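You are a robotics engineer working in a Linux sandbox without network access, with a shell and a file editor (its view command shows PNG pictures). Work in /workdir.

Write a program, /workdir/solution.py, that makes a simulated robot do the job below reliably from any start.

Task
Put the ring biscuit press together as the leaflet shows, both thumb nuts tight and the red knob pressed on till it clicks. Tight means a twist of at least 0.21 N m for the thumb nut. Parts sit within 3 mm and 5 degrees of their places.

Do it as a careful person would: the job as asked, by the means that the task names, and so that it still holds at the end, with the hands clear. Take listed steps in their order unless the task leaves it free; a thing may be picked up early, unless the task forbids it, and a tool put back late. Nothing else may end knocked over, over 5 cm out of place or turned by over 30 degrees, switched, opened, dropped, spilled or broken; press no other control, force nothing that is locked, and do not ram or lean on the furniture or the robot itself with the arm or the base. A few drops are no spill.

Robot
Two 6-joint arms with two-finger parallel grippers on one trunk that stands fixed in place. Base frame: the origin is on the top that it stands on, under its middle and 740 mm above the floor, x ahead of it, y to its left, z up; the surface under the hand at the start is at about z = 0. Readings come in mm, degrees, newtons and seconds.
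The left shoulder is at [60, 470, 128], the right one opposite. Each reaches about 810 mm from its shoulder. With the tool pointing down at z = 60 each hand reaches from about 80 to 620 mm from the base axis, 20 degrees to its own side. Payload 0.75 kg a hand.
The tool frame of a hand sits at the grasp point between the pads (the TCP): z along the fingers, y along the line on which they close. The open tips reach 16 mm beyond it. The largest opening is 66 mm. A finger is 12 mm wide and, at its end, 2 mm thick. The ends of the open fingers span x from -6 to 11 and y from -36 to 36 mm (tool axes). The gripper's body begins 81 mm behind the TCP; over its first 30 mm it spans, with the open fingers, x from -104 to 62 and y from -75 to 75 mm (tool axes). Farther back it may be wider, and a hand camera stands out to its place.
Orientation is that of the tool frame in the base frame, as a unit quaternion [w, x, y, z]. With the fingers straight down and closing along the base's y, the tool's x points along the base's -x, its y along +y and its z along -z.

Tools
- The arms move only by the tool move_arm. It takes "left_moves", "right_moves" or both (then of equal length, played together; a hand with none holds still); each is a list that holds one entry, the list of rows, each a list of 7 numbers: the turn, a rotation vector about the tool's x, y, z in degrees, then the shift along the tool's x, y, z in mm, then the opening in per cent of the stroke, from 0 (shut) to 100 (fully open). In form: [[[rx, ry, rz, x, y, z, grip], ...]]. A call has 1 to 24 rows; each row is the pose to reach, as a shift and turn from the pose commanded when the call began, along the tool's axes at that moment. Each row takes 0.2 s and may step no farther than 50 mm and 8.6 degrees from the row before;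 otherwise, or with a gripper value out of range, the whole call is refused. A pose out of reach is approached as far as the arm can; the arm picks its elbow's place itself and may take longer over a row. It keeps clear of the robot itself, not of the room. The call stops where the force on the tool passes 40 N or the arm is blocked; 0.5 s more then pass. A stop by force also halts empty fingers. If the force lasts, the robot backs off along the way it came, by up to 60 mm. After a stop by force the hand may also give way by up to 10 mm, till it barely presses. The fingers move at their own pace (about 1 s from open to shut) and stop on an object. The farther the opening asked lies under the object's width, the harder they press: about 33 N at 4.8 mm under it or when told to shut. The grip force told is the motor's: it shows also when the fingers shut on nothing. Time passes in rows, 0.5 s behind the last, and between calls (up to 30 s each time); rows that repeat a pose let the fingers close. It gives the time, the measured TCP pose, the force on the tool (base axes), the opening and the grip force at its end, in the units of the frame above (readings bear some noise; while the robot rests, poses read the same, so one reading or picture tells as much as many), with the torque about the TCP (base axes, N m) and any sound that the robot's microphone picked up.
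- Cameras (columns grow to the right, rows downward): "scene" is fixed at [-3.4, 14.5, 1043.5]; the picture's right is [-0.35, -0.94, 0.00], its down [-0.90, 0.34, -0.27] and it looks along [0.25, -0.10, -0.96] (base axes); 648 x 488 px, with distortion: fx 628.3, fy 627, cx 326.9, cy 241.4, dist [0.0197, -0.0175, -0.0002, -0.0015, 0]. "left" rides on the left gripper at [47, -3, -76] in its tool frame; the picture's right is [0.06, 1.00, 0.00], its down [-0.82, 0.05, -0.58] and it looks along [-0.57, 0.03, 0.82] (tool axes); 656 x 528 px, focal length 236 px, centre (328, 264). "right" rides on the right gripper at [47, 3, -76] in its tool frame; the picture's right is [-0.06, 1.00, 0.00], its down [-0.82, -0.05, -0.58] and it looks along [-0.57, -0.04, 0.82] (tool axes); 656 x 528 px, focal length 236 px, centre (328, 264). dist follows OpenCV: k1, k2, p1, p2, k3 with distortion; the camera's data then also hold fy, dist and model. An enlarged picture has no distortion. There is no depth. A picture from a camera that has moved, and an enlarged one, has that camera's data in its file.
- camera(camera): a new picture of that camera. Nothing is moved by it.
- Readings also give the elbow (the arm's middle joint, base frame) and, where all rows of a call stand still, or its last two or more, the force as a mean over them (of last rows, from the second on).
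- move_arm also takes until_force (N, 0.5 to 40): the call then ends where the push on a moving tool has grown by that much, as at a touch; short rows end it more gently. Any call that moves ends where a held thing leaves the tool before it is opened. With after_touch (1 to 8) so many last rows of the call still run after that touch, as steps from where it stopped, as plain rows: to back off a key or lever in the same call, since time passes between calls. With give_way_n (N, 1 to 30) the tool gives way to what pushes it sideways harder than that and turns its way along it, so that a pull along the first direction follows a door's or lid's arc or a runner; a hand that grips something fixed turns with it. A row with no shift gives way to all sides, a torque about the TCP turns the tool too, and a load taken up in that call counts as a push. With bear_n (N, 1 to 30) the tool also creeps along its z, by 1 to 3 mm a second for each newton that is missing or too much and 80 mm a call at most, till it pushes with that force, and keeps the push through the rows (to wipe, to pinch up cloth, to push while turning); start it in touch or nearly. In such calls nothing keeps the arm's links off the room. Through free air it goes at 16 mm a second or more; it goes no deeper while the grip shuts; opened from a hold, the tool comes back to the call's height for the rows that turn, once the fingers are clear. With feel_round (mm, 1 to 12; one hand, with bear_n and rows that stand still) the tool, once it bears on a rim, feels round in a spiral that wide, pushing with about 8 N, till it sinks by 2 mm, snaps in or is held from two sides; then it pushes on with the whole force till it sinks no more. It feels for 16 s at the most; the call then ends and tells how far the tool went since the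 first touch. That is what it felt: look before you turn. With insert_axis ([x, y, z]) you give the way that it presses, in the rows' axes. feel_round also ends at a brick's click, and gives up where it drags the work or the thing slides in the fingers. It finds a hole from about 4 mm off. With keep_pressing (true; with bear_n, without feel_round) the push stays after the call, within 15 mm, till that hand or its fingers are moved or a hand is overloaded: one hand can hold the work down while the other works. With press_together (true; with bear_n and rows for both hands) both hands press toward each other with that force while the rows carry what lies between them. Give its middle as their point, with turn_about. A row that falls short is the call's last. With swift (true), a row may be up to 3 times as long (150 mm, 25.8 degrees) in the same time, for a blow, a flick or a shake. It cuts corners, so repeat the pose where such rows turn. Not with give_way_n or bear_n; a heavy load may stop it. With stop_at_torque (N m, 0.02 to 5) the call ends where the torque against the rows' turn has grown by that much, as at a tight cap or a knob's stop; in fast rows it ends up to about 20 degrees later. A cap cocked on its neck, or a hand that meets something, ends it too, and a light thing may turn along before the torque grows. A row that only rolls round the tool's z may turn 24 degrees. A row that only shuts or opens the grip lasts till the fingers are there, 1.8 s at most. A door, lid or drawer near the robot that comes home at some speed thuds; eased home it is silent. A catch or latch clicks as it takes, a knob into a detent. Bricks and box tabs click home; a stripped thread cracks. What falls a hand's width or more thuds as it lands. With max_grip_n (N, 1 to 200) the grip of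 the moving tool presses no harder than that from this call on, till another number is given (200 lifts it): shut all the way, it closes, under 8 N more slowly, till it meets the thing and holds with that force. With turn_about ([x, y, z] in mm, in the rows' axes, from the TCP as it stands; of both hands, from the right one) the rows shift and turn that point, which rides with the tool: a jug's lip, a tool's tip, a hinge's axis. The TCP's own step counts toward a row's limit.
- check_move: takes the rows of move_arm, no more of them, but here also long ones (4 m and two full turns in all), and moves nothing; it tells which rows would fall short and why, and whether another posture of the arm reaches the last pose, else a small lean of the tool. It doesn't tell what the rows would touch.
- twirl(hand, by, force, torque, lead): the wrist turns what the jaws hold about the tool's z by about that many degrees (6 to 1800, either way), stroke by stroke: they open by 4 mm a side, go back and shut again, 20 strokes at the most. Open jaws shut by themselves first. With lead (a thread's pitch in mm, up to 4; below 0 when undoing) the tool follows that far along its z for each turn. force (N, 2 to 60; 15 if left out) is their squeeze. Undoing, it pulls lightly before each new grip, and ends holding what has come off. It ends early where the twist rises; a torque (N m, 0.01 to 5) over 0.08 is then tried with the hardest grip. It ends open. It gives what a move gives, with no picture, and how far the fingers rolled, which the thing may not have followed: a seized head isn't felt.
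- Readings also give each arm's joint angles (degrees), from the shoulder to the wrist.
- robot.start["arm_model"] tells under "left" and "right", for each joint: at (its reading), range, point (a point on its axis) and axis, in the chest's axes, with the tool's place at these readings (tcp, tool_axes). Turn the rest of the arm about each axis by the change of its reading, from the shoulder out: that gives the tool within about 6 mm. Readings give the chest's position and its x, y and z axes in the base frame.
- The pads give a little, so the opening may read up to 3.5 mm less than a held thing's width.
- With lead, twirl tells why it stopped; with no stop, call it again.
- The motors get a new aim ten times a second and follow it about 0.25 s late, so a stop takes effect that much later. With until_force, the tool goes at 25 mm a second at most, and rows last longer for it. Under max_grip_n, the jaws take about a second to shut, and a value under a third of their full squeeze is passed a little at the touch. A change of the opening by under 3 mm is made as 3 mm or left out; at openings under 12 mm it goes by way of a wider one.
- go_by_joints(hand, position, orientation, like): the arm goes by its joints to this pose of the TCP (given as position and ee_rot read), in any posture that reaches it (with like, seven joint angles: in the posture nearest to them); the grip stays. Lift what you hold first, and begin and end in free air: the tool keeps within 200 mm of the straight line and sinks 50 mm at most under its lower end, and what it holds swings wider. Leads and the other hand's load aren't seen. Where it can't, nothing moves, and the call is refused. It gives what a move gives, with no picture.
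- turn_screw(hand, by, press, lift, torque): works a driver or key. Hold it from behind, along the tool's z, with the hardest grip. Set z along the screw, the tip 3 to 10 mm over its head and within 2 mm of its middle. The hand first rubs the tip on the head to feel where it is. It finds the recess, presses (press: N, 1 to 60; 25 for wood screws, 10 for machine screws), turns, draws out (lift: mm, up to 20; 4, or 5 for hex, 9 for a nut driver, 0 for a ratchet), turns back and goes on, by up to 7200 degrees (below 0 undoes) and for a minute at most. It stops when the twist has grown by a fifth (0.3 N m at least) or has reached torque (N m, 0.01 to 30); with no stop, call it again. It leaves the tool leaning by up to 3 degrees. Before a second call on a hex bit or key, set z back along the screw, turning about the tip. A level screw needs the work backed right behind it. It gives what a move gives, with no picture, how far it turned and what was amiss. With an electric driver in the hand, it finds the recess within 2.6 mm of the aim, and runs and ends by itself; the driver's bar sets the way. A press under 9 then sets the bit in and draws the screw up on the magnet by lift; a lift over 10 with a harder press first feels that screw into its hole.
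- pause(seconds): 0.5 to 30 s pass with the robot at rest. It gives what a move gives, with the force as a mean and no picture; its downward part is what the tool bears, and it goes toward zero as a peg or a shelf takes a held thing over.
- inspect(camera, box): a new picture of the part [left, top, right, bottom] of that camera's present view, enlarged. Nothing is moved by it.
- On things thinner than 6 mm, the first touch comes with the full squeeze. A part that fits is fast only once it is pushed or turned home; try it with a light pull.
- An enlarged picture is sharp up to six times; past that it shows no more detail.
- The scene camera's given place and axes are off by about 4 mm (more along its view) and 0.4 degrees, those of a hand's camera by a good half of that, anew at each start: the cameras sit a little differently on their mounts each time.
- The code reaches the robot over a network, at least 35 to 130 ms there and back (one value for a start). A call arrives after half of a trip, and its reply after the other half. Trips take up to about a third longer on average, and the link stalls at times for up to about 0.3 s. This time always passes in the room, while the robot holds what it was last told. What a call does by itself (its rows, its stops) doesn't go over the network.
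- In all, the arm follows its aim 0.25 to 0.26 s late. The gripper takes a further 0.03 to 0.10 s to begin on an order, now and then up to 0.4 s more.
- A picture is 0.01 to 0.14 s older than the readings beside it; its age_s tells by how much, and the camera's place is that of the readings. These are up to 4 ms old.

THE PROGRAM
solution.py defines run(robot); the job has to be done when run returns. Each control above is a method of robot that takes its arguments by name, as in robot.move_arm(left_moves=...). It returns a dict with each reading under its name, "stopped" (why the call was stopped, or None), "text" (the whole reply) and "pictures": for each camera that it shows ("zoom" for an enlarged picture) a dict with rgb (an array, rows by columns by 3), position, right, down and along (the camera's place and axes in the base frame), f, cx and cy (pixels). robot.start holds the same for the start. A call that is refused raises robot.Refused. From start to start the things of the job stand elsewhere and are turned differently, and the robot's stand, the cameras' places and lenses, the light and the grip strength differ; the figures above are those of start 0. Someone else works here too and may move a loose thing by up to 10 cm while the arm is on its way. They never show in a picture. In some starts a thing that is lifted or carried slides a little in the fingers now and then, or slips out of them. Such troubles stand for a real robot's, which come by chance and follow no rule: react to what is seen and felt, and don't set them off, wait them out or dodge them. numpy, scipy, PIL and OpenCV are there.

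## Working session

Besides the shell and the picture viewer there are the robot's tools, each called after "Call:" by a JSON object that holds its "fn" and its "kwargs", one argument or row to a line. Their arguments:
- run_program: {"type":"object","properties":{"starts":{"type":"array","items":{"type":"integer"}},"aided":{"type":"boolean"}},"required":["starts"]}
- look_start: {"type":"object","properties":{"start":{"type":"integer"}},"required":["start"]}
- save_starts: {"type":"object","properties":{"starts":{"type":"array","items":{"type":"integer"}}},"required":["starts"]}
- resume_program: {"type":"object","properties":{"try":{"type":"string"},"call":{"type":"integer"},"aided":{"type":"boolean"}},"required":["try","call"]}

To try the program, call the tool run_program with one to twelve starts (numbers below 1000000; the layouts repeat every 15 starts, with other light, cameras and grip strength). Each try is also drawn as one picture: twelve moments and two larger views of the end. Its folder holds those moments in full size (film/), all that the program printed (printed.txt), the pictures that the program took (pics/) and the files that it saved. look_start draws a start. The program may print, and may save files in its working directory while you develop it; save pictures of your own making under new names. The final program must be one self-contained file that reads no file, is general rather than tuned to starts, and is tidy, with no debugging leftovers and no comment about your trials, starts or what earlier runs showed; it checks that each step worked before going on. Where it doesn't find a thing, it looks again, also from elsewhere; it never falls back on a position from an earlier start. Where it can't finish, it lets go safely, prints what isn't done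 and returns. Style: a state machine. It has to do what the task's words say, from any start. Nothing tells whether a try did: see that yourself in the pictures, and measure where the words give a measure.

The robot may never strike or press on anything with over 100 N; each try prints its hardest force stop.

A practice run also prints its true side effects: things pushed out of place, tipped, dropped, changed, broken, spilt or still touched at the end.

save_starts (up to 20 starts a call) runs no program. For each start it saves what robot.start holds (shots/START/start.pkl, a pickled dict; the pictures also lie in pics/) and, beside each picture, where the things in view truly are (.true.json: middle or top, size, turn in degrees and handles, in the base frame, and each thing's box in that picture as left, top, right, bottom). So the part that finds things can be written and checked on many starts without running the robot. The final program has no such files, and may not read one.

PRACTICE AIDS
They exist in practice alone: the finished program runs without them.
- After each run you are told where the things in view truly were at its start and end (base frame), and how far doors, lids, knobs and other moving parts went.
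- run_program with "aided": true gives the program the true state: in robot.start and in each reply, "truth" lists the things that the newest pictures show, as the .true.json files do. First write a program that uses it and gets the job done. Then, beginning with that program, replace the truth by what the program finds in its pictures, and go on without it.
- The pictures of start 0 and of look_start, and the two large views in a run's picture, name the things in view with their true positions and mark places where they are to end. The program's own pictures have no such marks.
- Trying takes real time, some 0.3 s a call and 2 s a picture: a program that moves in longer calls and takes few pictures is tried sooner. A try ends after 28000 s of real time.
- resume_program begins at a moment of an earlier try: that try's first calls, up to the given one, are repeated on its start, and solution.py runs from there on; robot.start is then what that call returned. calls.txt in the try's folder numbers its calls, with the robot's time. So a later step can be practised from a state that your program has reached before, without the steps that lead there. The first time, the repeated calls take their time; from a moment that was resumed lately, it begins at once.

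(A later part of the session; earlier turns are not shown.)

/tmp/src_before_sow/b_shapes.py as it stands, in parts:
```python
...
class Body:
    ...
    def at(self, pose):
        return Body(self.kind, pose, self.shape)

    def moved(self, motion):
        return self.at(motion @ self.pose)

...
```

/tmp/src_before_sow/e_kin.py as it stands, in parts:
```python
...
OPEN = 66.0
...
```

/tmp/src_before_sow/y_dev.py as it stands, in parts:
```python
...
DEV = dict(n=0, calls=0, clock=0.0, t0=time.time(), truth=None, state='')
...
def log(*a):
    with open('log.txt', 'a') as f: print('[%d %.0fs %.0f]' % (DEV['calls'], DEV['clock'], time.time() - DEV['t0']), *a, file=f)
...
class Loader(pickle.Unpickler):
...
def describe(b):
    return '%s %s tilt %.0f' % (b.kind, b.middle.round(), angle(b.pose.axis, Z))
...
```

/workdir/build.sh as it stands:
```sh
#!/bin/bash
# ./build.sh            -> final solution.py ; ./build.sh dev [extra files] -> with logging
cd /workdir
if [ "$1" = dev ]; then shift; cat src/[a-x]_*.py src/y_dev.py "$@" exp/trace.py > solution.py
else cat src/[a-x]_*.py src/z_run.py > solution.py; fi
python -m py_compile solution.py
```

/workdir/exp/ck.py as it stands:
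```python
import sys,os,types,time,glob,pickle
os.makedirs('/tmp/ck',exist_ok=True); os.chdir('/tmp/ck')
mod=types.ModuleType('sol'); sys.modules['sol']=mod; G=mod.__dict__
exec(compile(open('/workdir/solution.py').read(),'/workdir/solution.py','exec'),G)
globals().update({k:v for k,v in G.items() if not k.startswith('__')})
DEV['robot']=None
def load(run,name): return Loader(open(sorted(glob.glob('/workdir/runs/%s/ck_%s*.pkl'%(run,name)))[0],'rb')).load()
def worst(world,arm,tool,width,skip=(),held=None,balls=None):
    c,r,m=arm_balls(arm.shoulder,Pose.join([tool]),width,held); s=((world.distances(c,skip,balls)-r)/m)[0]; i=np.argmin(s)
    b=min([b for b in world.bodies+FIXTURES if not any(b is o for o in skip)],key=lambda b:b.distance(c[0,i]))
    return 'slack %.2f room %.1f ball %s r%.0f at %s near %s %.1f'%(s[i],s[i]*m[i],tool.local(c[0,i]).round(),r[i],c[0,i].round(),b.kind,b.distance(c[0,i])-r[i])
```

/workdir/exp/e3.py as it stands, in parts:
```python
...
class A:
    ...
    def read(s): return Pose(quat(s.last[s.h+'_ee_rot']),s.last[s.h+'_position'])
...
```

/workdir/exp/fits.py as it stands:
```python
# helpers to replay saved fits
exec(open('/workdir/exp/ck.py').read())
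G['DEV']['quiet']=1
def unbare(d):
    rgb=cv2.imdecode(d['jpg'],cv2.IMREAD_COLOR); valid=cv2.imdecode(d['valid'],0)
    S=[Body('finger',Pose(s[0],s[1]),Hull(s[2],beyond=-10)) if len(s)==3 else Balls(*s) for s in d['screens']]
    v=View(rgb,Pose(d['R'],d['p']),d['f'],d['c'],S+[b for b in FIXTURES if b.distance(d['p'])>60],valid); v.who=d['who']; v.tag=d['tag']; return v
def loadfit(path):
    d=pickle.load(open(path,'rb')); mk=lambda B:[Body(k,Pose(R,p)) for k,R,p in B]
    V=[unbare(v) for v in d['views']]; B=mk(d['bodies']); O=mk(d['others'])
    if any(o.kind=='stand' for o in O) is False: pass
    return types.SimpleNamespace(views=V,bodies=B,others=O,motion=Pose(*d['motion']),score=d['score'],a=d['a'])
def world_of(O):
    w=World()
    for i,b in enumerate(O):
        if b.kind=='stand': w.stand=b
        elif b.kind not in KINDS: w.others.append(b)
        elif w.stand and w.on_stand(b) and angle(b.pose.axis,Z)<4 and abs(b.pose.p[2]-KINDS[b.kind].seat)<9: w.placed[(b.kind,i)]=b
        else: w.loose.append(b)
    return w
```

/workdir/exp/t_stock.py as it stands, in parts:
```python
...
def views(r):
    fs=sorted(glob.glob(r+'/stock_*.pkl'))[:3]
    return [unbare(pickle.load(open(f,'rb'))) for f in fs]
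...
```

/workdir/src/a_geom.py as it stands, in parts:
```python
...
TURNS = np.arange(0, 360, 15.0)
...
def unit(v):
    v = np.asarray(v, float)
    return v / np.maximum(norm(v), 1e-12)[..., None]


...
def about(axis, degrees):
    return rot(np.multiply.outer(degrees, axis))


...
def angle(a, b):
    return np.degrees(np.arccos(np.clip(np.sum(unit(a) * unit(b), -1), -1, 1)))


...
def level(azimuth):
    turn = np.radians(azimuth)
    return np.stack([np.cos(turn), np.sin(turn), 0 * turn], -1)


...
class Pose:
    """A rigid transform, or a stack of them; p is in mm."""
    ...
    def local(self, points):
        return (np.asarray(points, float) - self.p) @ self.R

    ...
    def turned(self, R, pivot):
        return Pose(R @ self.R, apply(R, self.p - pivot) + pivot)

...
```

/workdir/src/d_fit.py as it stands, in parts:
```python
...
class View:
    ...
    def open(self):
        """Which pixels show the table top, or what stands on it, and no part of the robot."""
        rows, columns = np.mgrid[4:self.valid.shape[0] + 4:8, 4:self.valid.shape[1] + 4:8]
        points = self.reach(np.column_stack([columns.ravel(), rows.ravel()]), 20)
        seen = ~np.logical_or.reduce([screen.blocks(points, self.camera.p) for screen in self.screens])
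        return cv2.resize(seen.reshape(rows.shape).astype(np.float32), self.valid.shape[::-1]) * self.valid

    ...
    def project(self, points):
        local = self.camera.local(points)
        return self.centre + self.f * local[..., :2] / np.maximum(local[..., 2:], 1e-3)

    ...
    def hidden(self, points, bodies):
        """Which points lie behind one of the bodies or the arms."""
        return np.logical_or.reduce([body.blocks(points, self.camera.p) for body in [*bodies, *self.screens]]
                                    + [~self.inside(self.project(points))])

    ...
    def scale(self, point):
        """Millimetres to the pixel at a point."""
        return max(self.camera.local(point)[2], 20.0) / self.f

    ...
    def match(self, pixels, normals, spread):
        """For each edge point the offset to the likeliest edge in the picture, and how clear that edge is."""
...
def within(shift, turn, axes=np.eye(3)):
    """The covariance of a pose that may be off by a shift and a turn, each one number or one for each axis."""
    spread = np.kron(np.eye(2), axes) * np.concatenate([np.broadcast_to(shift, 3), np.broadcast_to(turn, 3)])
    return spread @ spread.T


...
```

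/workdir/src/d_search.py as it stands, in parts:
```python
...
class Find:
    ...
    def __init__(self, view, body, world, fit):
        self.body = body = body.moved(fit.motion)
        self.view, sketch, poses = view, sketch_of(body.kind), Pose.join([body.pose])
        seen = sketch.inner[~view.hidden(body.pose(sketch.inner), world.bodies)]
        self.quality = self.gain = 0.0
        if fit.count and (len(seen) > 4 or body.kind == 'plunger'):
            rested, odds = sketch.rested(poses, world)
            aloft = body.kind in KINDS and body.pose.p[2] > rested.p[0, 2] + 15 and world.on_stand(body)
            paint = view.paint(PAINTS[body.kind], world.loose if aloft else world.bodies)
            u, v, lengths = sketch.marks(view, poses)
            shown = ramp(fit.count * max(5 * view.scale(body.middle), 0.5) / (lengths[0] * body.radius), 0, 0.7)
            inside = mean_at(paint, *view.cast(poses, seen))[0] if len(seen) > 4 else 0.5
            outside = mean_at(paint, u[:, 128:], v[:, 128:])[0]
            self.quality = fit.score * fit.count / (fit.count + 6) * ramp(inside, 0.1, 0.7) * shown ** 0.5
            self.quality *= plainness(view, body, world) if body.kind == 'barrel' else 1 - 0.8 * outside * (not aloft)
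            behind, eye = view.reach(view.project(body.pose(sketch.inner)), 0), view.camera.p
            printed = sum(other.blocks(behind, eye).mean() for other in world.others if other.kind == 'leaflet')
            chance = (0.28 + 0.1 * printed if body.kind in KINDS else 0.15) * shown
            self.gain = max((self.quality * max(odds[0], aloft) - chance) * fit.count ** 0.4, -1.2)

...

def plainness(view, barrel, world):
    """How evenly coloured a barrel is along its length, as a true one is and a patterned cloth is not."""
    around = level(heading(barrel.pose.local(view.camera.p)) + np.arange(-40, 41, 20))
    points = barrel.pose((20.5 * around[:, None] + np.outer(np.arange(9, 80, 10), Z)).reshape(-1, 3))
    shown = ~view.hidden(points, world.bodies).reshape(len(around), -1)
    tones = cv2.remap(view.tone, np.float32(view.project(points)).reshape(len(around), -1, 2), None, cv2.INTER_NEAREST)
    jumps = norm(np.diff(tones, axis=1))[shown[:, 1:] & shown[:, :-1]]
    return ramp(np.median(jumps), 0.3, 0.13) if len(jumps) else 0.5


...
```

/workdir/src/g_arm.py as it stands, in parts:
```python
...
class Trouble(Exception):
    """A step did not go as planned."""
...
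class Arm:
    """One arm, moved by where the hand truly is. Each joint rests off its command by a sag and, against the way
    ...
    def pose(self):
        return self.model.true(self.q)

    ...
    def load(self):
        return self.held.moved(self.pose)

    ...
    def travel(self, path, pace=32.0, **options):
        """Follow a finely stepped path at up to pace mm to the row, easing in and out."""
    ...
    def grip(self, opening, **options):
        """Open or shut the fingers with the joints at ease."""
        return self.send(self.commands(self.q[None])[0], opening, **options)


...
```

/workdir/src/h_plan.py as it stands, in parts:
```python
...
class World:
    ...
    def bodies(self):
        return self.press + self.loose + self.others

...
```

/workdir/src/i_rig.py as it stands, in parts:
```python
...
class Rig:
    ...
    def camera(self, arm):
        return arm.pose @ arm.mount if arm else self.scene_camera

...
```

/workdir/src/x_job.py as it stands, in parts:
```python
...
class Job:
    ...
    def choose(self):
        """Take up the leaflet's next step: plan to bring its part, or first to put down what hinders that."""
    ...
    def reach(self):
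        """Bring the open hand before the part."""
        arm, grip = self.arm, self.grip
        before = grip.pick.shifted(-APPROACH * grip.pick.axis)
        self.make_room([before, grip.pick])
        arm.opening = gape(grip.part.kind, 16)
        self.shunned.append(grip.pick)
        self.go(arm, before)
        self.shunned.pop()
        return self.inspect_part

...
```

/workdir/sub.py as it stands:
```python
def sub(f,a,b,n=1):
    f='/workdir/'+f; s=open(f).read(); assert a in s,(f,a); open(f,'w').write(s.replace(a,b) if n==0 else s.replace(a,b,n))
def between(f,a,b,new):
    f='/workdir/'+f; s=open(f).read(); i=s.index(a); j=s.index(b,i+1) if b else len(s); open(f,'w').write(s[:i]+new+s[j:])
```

View /workdir/view/m.png

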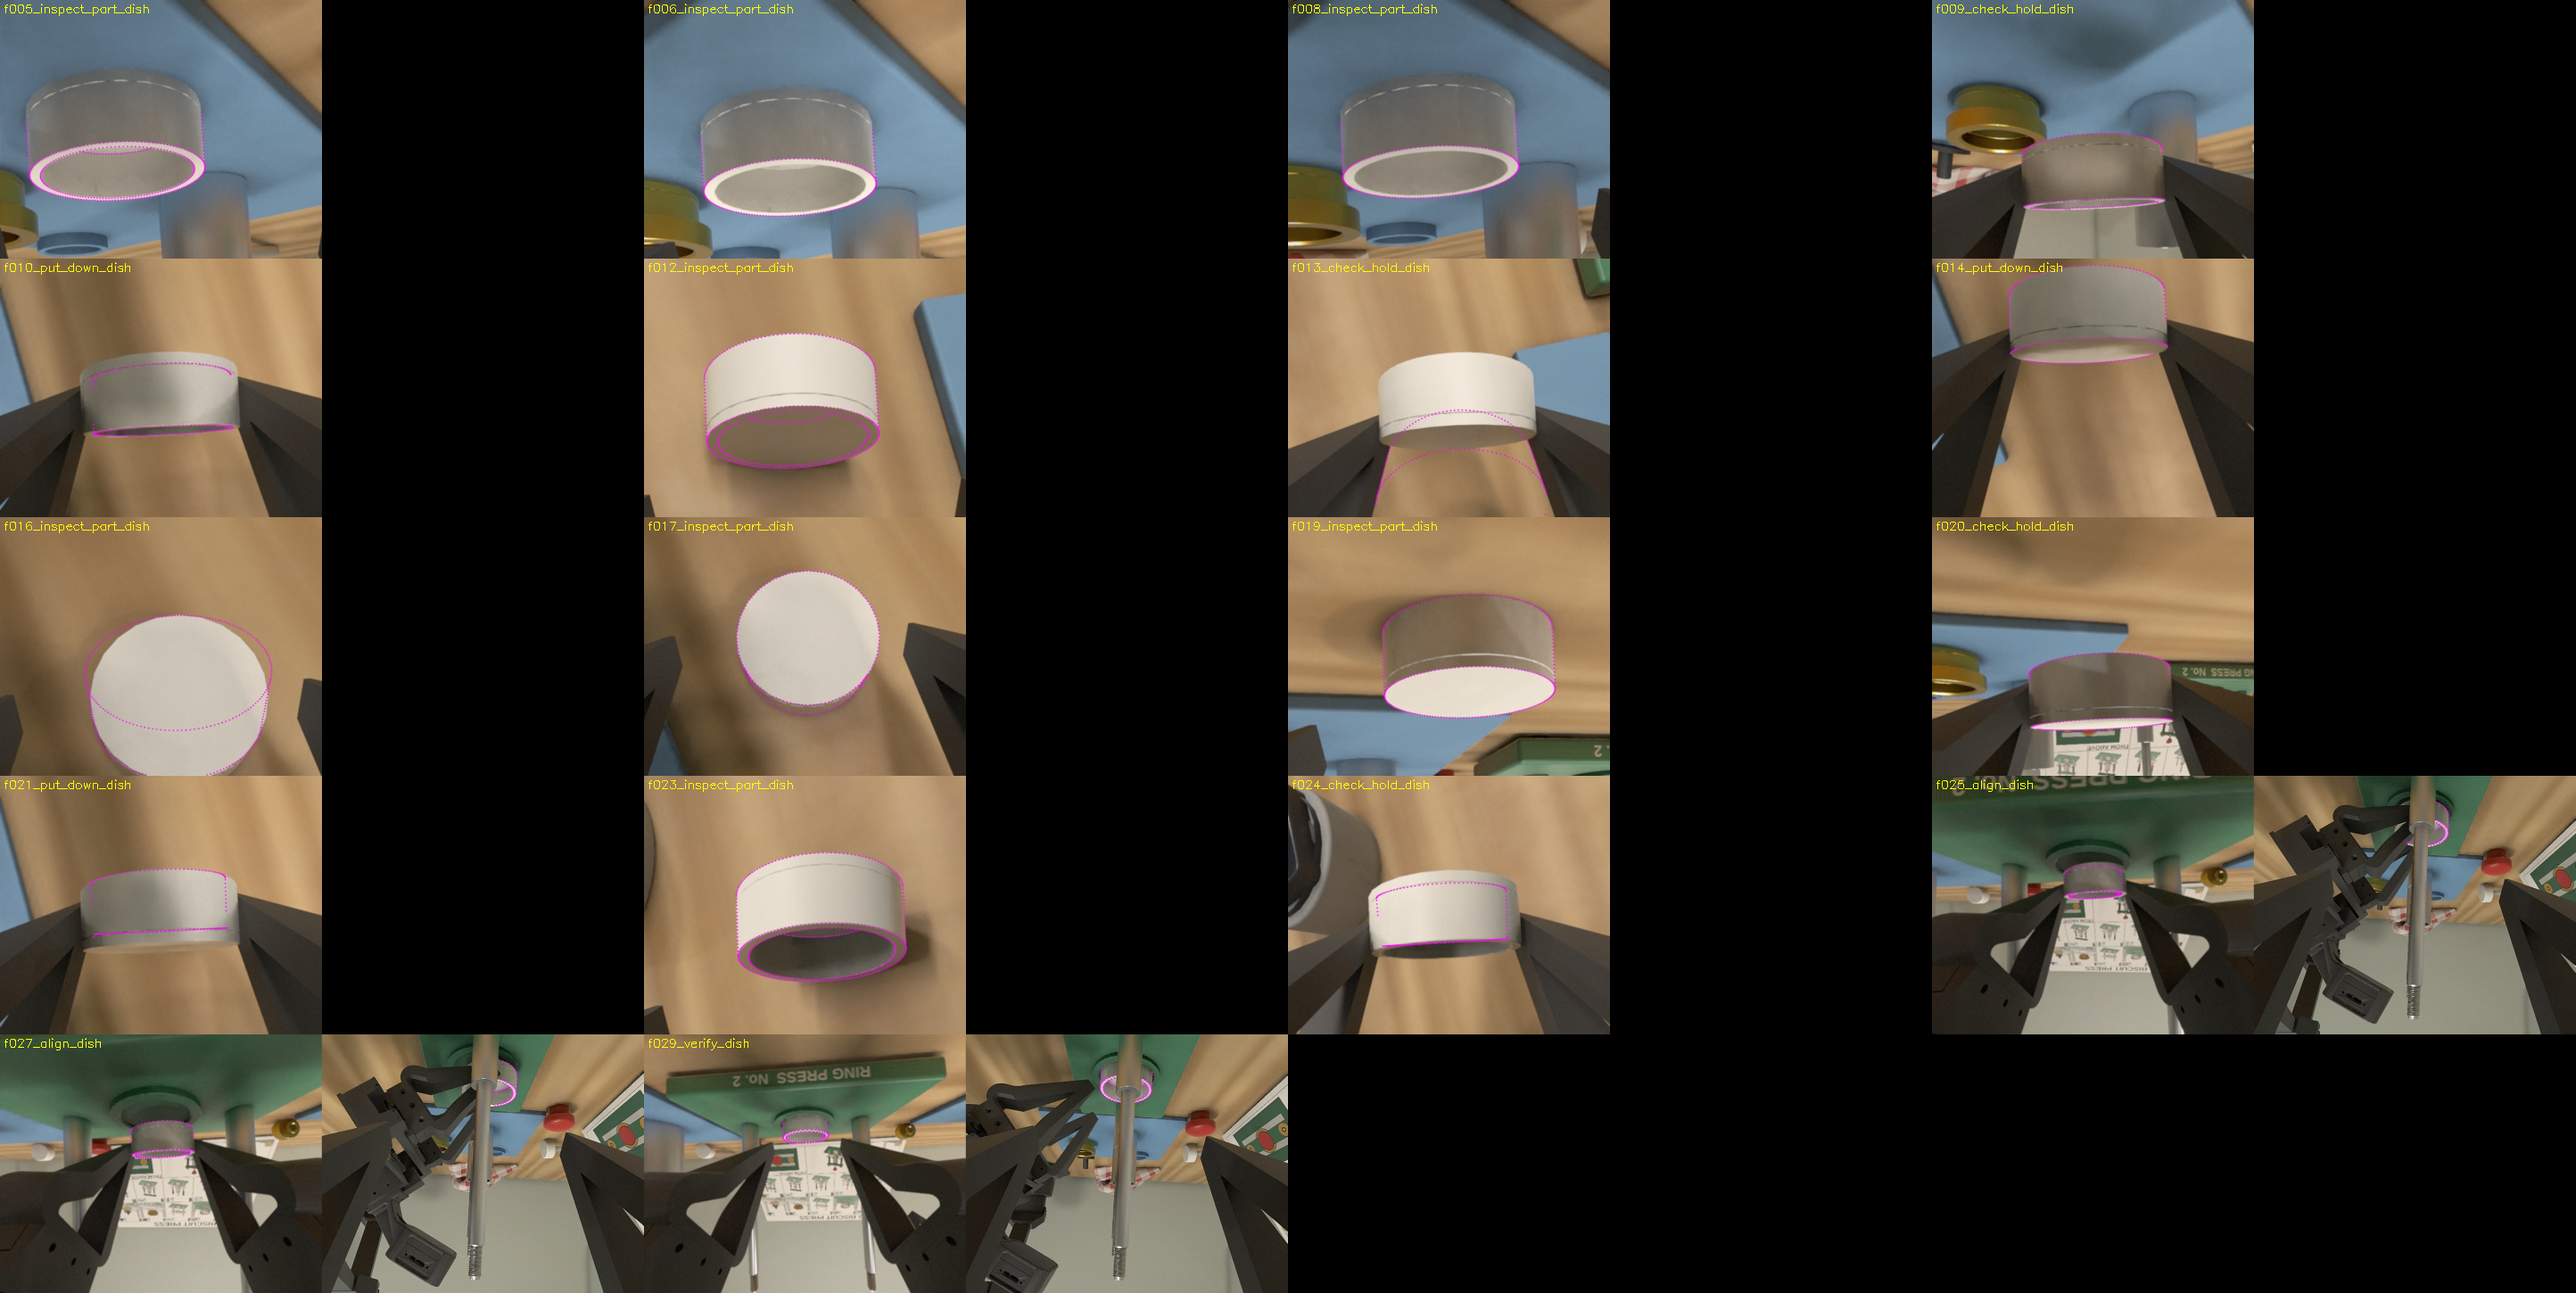

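```bash
cd /workdir && cat > exp/t_dish.py <<'E'
exec(open('/workdir/exp/fits.py').read())
def rimmed(view,dish,others):
    eye=dish.pose.local(view.camera.p); top=eye[2]>9
    ring=lambda t: dish.pose(22*level(TURNS+t)+18*top*Z)
    pts=ring(0); px=view.project(pts); along=unit(view.project(ring(1))-px)
    shown=~view.hidden(pts+0.3*dish.pose.axis*(1 if top else -1),others)
    sp=max(0.35/view.scale(dish.middle),0.8)
    off,clear=view.match(px,along[:,::-1]*[-1,1],sp)
    c=(clear*(np.abs(off)<1.5*sp))[shown]
    return top,shown.sum(),c.mean() if len(c) else -1,90-angle(eye-(18*top)*Z,Z if top else -Z),view.scale(dish.middle)
for f in sorted(glob.glob('/workdir/runs/02[2-4]*/f*inspect_part_dish.pkl')+glob.glob('/workdir/runs/02[4]*/f*verify_dish.pkl')):
    F=loadfit(f); b=F.bodies[0].moved(F.motion)
    for v in F.views: print(f[14:-9],v.who[0],'score %.2f tilt %3.0f'%(F.score,angle(b.pose.axis,Z)),'top %d n %d clear %.2f elev %.0f scale %.2f'%rimmed(v,b,F.others))
for f in sorted(glob.glob('/workdir/runs/02[34]*/stock_00[123]*.pkl')):
    run=f.split('/')[3]
    j=Loader(open(sorted(glob.glob('/workdir/runs/%s/ck_*choose.pkl'%run))[0],'rb')).load(); d=[b for b in j.world.loose if b.kind=='dish'][0]; O=[b for b in j.world.bodies if b is not d]
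    v=unbare(pickle.load(open(f,'rb'))); fit=G['_locate']([v],[d],O,within(4,3))
    if fit.score>0.4: print(run,v.who[0],'score %.2f tilt %3.0f'%(fit.score,angle(d.pose.axis,Z)),'top %d n %d clear %.2f elev %.0f scale %.2f'%rimmed(v,d.moved(fit.motion),O))
E
export OMP_NUM_THREADS=1 OPENBLAS_NUM_THREADS=1; python exp/t_dish.py 2>&1 | sed 's/_start/_/; s/inspect_part/insp/'
```

```text
022_35/f005_insp r score 0.77 tilt   1 top 1 n 24 clear 0.98 elev 22 scale 0.15
022_36/f005_insp r score 0.79 tilt   1 top 1 n 24 clear 0.94 elev 19 scale 0.14
022_39/f005_insp r score 0.73 tilt   1 top 1 n 24 clear 0.96 elev 17 scale 0.15
022_39/f006_insp r score 0.71 tilt   1 top 1 n 24 clear 0.97 elev 17 scale 0.14
022_41/f005_insp r score 0.72 tilt   1 top 1 n 24 clear 0.94 elev 18 scale 0.15
022_43/f005_insp r score 0.69 tilt   1 top 1 n 24 clear 0.96 elev 25 scale 0.16
022_46/f005_insp r score 0.74 tilt   1 top 1 n 24 clear 0.98 elev 15 scale 0.15
022_46/f006_insp r score 0.40 tilt   2 top 1 n 24 clear 0.78 elev 15 scale 0.14
023_38/f009_insp r score 0.74 tilt   2 top 1 n 24 clear 0.96 elev 18 scale 0.14
023_45/f009_insp r score 0.73 tilt   1 top 1 n 24 clear 0.98 elev 17 scale 0.15
023_47/f005_insp r score 0.74 tilt   1 top 1 n 24 clear 0.95 elev 27 scale 0.15
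023_48/f005_insp r score 0.78 tilt   1 top 1 n 24 clear 0.96 elev 29 scale 0.17
023_49/f005_insp r score 0.73 tilt   1 top 1 n 24 clear 0.94 elev 19 scale 0.15
023_51/f005_insp r score 0.81 tilt   1 top 1 n 24 clear 0.90 elev 18 scale 0.15
023_55/f005_insp r score 0.74 tilt   1 top 1 n 24 clear 0.95 elev 18 scale 0.14
023_58/f005_insp r score 0.81 tilt   2 top 1 n 24 clear 0.97 elev 25 scale 0.16
024_60/f010_insp r score 0.79 tilt   1 top 1 n 24 clear 0.98 elev 18 scale 0.16
024_60/f014_verify r score 0.79 tilt   0 top 1 n 24 clear 0.99 elev 17 scale 0.55
024_60/f014_verify l score 0.79 tilt   0 top 1 n 16 clear 0.97 elev 31 scale 0.47
024_61/f005_insp r score 0.68 tilt   1 top 1 n 24 clear 0.98 elev 16 scale 0.14
024_61/f009_verify r score 0.75 tilt   1 top 1 n 24 clear 0.86 elev 17 scale 0.55
024_61/f009_verify l score 0.75 tilt   1 top 1 n 18 clear 0.91 elev 31 scale 0.48
024_62/f005_insp r score 0.67 tilt   1 top 1 n 24 clear 0.94 elev 26 scale 0.15
024_62/f009_verify r score 0.81 tilt   0 top 1 n 24 clear 0.92 elev 22 scale 0.57
024_62/f009_verify l score 0.81 tilt   0 top 1 n 17 clear 0.97 elev 31 scale 0.47
024_63/f005_insp r score 0.79 tilt   1 top 1 n 24 clear 0.96 elev 28 scale 0.16
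024_63/f009_verify r score 0.95 tilt   0 top 1 n 24 clear 0.98 elev 27 scale 0.54
024_63/f009_verify l score 0.95 tilt   0 top 1 n 13 clear 0.99 elev 29 scale 0.47
024_64/f005_insp r score 0.85 tilt   1 top 1 n 24 clear 0.96 elev 72 scale 0.17
024_64/f009_verify r score 0.85 tilt   0 top 1 n 24 clear 0.93 elev 68 scale 0.53
024_64/f009_verify l score 0.85 tilt   0 top 1 n 19 clear 0.96 elev 29 scale 0.48
024_68/f005_insp r score 0.73 tilt   2 top 1 n 24 clear 0.92 elev 18 scale 0.13
024_68/f009_verify r score 0.85 tilt   0 top 1 n 24 clear 0.99 elev 17 scale 0.56
024_68/f009_verify l score 0.85 tilt   0 top 1 n 16 clear 0.97 elev 32 scale 0.48
024_70/f005_insp r score 0.68 tilt   0 top 1 n 24 clear 0.94 elev 18 scale 0.14
024_70/f006_insp r score 0.95 tilt 180 top 0 n 24 clear 0.95 elev 18 scale 0.14
024_70/f008_insp r score 0.94 tilt 180 top 0 n 24 clear 0.96 elev 16 scale 0.14
024_70/f012_insp r score 0.48 tilt  90 top 1 n 24 clear 0.08 elev 20 scale 0.15
024_70/f016_insp r score 0.20 tilt 152 top 0 n 24 clear 0.34 elev 36 scale 0.14
024_70/f017_insp r score 0.75 tilt 180 top 0 n 24 clear 0.02 elev 67 scale 0.18
024_70/f019_insp r score 0.77 tilt 180 top 0 n 24 clear 0.01 elev 17 scale 0.15
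024_70/f023_insp r score 0.63 tilt  90 top 1 n 24 clear 0.90 elev 19 scale 0.15
024_70/f029_verify r score 0.78 tilt   0 top 1 n 24 clear 0.68 elev 16 scale 0.55
024_70/f029_verify l score 0.78 tilt   0 top 1 n 18 clear 0.98 elev 31 scale 0.48
024_73/f005_insp r score 0.76 tilt 179 top 0 n 24 clear 0.98 elev 17 scale 0.15
024_73/f009_insp r score 0.49 tilt  90 top 1 n 24 clear 0.08 elev 28 scale 0.15
024_73/f010_insp r score 0.23 tilt 177 top 0 n 24 clear 0.08 elev 59 scale 0.19
024_73/f014_insp r score 0.24 tilt 158 top 0 n 22 clear 0.03 elev 50 scale 0.15
024_73/f015_insp r score 0.88 tilt 179 top 0 n 24 clear 0.04 elev 75 scale 0.20
024_73/f017_insp r score 0.82 tilt 179 top 0 n 24 clear 0.01 elev 16 scale 0.14
024_73/f021_insp r score 0.62 tilt  90 top 1 n 24 clear 0.91 elev 27 scale 0.15
024_73/f025_verify r score 0.88 tilt   0 top 1 n 24 clear 0.97 elev 25 scale 0.53
024_73/f025_verify l score 0.88 tilt   0 top 1 n 14 clear 0.98 elev 30 scale 0.47
023_38 s score 0.91 tilt   0 top 1 n 24 clear 0.98 elev 46 scale 0.79
023_38 l score 0.73 tilt   0 top 1 n 24 clear 0.76 elev 27 scale 1.42
023_38 r score 0.89 tilt   0 top 1 n 24 clear 0.97 elev 45 scale 0.89
023_45 s score 0.86 tilt   0 top 1 n 24 clear 0.98 elev 76 scale 0.74
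023_45 l score 0.52 tilt   0 top 1 n 24 clear 0.57 elev 25 scale 1.51
023_45 r score 0.88 tilt   0 top 1 n 24 clear 0.97 elev 50 scale 0.78
023_47 s score 0.94 tilt   0 top 1 n 5 clear 0.98 elev 75 scale 0.73
023_47 r score 0.87 tilt   0 top 1 n 24 clear 0.93 elev 41 scale 0.84
023_48 s score 0.87 tilt   2 top 1 n 24 clear 0.98 elev 71 scale 0.72
023_48 l score 0.66 tilt   2 top 1 n 24 clear 0.52 elev 27 scale 1.37
023_48 r score 0.84 tilt   2 top 1 n 24 clear 0.97 elev 44 scale 0.89
023_49 s score 0.91 tilt   0 top 1 n 24 clear 0.98 elev 54 scale 0.77
023_49 l score 0.71 tilt   0 top 1 n 24 clear 0.93 elev 25 scale 1.47
023_49 r score 0.75 tilt   0 top 1 n 24 clear 0.96 elev 48 scale 0.79
023_51 s score 0.86 tilt   1 top 1 n 24 clear 0.97 elev 47 scale 0.76
023_51 l score 0.70 tilt   1 top 1 n 24 clear 0.96 elev 28 scale 1.32
023_51 r score 0.88 tilt   1 top 1 n 24 clear 0.88 elev 41 scale 0.98
023_55 s score 0.89 tilt   1 top 1 n 24 clear 0.98 elev 71 scale 0.75
023_55 l score 0.60 tilt   1 top 1 n 24 clear 0.28 elev 29 scale 1.34
023_55 r score 0.79 tilt   1 top 1 n 24 clear 0.95 elev 40 scale 0.96
023_58 s score 0.87 tilt   1 top 1 n 24 clear 0.98 elev 67 scale 0.75
023_58 l score 0.79 tilt   1 top 1 n 11 clear 0.96 elev 30 scale 1.27
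024_60 s score 0.93 tilt   0 top 1 n 24 clear 0.97 elev 42 scale 0.81
024_60 l score 0.64 tilt   0 top 1 n 24 clear 0.45 elev 25 scale 1.50
024_60 r score 0.90 tilt   0 top 1 n 24 clear 0.97 elev 51 scale 0.78
024_61 s score 0.91 tilt   1 top 1 n 24 clear 0.98 elev 71 scale 0.75
024_61 l score 0.58 tilt   1 top 1 n 24 clear 0.28 elev 25 scale 1.45
024_61 r score 0.84 tilt   1 top 1 n 24 clear 0.96 elev 47 scale 0.77
024_62 s score 0.85 tilt   0 top 1 n 24 clear 0.98 elev 60 scale 0.61
024_62 r score 0.76 tilt   0 top 1 n 24 clear 0.96 elev 41 scale 0.83
024_63 s score 0.89 tilt   0 top 1 n 24 clear 0.98 elev 69 scale 0.73
024_63 l score 0.81 tilt   0 top 1 n 24 clear 0.97 elev 27 scale 1.38
024_63 r score 0.88 tilt   0 top 1 n 24 clear 0.97 elev 44 scale 0.89
024_64 s score 0.85 tilt   1 top 1 n 24 clear 0.98 elev 65 scale 0.75
024_64 l score 0.73 tilt   1 top 1 n 24 clear 0.93 elev 25 scale 1.46
024_64 r score 0.85 tilt   1 top 1 n 24 clear 0.96 elev 49 scale 0.79
024_68 s score 0.87 tilt   1 top 1 n 24 clear 0.98 elev 65 scale 0.78
024_68 l score 0.70 tilt   1 top 1 n 24 clear 0.73 elev 27 scale 1.43
024_68 r score 0.88 tilt   1 top 1 n 24 clear 0.98 elev 44 scale 0.88
024_70 s score 0.91 tilt   0 top 1 n 24 clear 0.98 elev 58 scale 0.70
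024_70 l score 0.81 tilt   0 top 1 n 24 clear 0.93 elev 29 scale 1.33
024_70 r score 0.68 tilt   0 top 1 n 24 clear 0.78 elev 41 scale 0.97
024_73 s score 0.94 tilt 180 top 0 n 24 clear 0.98 elev 67 scale 0.68
024_73 l score 0.85 tilt 180 top 0 n 8 clear 0.98 elev 29 scale 1.27
```

```bash
cd /workdir && cat > /tmp/e.py <<'E'
from sub import *
sub('src/d_search.py', '''        self.body = body = body.moved(fit.motion)
''', '''        body = body.moved(fit.motion)
        self.body = body = right_way_up(view, body, world) if body.kind == 'dish' else body
''')
sub('src/d_search.py', '''def plainness(view, barrel, world):''', '''def right_way_up(view, dish, world):
    """The dish, turned over if need be. Its outline is the same both ways, but only its open end has an inner rim."""
    is_open = dish.pose.local(view.camera.p)[2] > dish.centre[2]
    rim, onward = (dish.pose(22 * level(TURNS + turn) + Z * (18.1 if is_open else -0.1)) for turn in (0, 1))
    pixels, shown = view.project(rim), ~view.hidden(rim, world.bodies)
    normals = unit(view.project(onward) - pixels)[:, ::-1] * [-1, 1]
    clear = view.match(pixels, normals, max(0.35 / view.scale(dish.middle), 0.8))[1][shown]
    if len(clear) > 6 and (clear.mean() < 0.2 if is_open else clear.mean() > 0.6):
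        return dish.at(dish.pose @ Pose().turned(about(Y, 180), dish.centre))
    return dish


def plainness(view, barrel, world):''')
E
python /tmp/e.py; ./build.sh dev; cat > exp/t_dish2.py <<'E'
exec(open('/workdir/exp/fits.py').read())
for f in sorted(glob.glob('/workdir/runs/02[2-4]*/f*inspect_part_dish.pkl')):
    F=loadfit(f); b=F.bodies[0].moved(F.motion); w=world_of(F.others)
    out=[angle(right_way_up(F.views[0],x,w).pose.axis,Z) for x in (b,b.at(b.pose@Pose().turned(about(Y,180),b.centre)))]
    print(f[14:-22],'score %.2f tilt %3.0f -> %3.0f %3.0f'%(F.score,angle(b.pose.axis,Z),*out))
E
export OMP_NUM_THREADS=1 OPENBLAS_NUM_THREADS=1; python exp/t_dish2.py | paste - - ; grep -h "TROUBLE" runs/02[0-4]*/log.txt | sed -E 's/^\[[^]]*\] TROUBLE //; s/\(the readings.*//' | cut -c1-110 | sort | uniq -c | sort -rn
```

```text
022_start35/f005 score 0.77 tilt   1 ->   1   1	022_start36/f005 score 0.79 tilt   1 ->   1   1
022_start39/f005 score 0.73 tilt   1 ->   1   1	022_start39/f006 score 0.71 tilt   1 ->   1   1
022_start41/f005 score 0.72 tilt   1 ->   1   1	022_start43/f005 score 0.69 tilt   1 ->   1   1
022_start46/f005 score 0.74 tilt   1 ->   1   1	022_start46/f006 score 0.40 tilt   2 ->   2   2
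023_start38/f009 score 0.74 tilt   2 ->   2   2	023_start45/f009 score 0.73 tilt   1 ->   1   1
023_start47/f005 score 0.74 tilt   1 ->   1   1	023_start48/f005 score 0.78 tilt   1 ->   1   1
023_start49/f005 score 0.73 tilt   1 ->   1   1	023_start51/f005 score 0.81 tilt   1 ->   1   1
023_start55/f005 score 0.74 tilt   1 ->   1   1	023_start58/f005 score 0.81 tilt   2 ->   2   2
024_start60/f010 score 0.79 tilt   1 ->   1   1	024_start61/f005 score 0.68 tilt   1 ->   1   1
024_start62/f005 score 0.67 tilt   1 ->   1   1	024_start63/f005 score 0.79 tilt   1 ->   1   1
024_start64/f005 score 0.85 tilt   1 ->   1   1	024_start68/f005 score 0.73 tilt   2 ->   2   2
024_start70/f005 score 0.68 tilt   0 ->   0   0	024_start70/f006 score 0.95 tilt 180 ->   0   0
024_start70/f008 score 0.94 tilt 180 ->   0   0	024_start70/f012 score 0.48 tilt  90 ->  90  90
024_start70/f016 score 0.20 tilt 152 -> 152  28	024_start70/f017 score 0.75 tilt 180 -> 180 180
024_start70/f019 score 0.77 tilt 180 -> 180   0	024_start70/f023 score 0.63 tilt  90 ->  90  90
024_start73/f005 score 0.76 tilt 179 ->   1   1	024_start73/f009 score 0.49 tilt  90 ->  90  90
024_start73/f010 score 0.23 tilt 177 -> 177 177	024_start73/f014 score 0.24 tilt 158 -> 158  22
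024_start73/f015 score 0.88 tilt 179 -> 179 179	024_start73/f017 score 0.82 tilt 179 -> 179   1
024_start73/f021 score 0.62 tilt  90 ->  90  90	
      7 spin the hand lost its hold on it: None
      6 tighten the hand lost its hold on it: None
      6 insert it does not go in
      6 choose it is not found, or not to be had
      3 inspect_part the barrel is not where it seemed to be
      3 insert it has left the fingers
      2 spin the hand lost its hold on it: stopped in row 7 (left hand): the held thing left the tool; the commanded p
      2 inspect_part the sleeve is not where it seemed to be
      2 choose no way to take it
      1 tighten the hand lost its hold on it: stopped in row 7 (right hand): the arm was blocked; the commanded pose i
      1 survey the right arm: stopped in row 8 (right hand): the arm was blocked; the commanded pose is now the measur
      1 spin the hand lost its hold on it: stopped in row 7 (right hand): the held thing left the tool; the commanded 
      1 reach the right arm: stopped in row 5 (right hand): the force on the tool passed its limit at 54 N 
      1 reach no clear way for the left arm
      1 lift the plunger did not come up
      1 inspect_part the plunger is not where it seemed to be
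      1 inspect_part the cup is not where it seemed to be
      1 carry the right arm: stopped in row 6 (right hand): the held thing left the tool; the commanded pose is now th
      1 carry the left arm: stopped in row 24 (left hand): the held thing left the tool; the commanded pose is now the
      1 align the plunger is not seen in the hand
```

```bash
cd /workdir && cat > /tmp/e.py <<'E'
from sub import *
sub('src/d_search.py', '''    normals = unit(view.project(onward) - pixels)[:, ::-1] * [-1, 1]
    clear = view.match(pixels, normals, max(0.35 / view.scale(dish.middle), 0.8))[1][shown]
''', '''    normals, spread = unit(view.project(onward) - pixels)[:, ::-1] * [-1, 1], max(0.35 / view.scale(dish.middle), 0.8)
    offsets, clear = view.match(pixels, normals, spread)
    clear = (clear * (np.abs(offsets) < 1.5 * spread))[shown]
''')
E
python /tmp/e.py; ./build.sh dev; export OMP_NUM_THREADS=1 OPENBLAS_NUM_THREADS=1; python exp/t_dish2.py | grep -E "start7" | paste - - ; python exp/t_dish2.py | grep -v start7 | awk '$7>5 || $8>5'
cat > exp/drop.py <<'E'
_drive = Arm.drive
RNG = np.random.default_rng(int(time.time() * 1e6) % 2 ** 31 + os.getpid())
ODDS = dict(dish=.3, yoke=.2, cup=.3, die=.3, barrel=.2, plunger=.2, sleeve=.2, bridge=.4, nut=.7, knob=.7)
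TO_DROP = {k for k, p in ODDS.items() if RNG.random() < p}
def drive(self, path):
    if self.held and DEV['state'] == 'carry' and self.held.kind in TO_DROP:
        TO_DROP.remove(self.held.kind)
        self.travel(path[:max(int(len(path) * RNG.uniform(0.05, 0.8)), 2)])
        log('INJECTED DROP', describe(self.load))
        self.grip(min(self.width + 8, OPEN)); self.grip(0)
        raise Trouble('let go on purpose')
    return _drive(self, path)
Arm.drive = drive
E
./build.sh dev exp/drop.py
```

```text
024_start70/f005 score 0.68 tilt   0 ->   0   0	024_start70/f006 score 0.95 tilt 180 ->   0   0
024_start70/f008 score 0.94 tilt 180 ->   0   0	024_start70/f012 score 0.48 tilt  90 ->  90  90
024_start70/f016 score 0.20 tilt 152 -> 152  28	024_start70/f017 score 0.75 tilt 180 -> 180 180
024_start70/f019 score 0.77 tilt 180 -> 180 180	024_start70/f023 score 0.63 tilt  90 ->  90  90
024_start73/f005 score 0.76 tilt 179 ->   1   1	024_start73/f009 score 0.49 tilt  90 ->  90  90
024_start73/f010 score 0.23 tilt 177 -> 177 177	024_start73/f014 score 0.24 tilt 158 -> 158 158
024_start73/f015 score 0.88 tilt 179 -> 179 179	024_start73/f017 score 0.82 tilt 179 -> 179 179
024_start73/f021 score 0.62 tilt  90 ->  90  90	
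```

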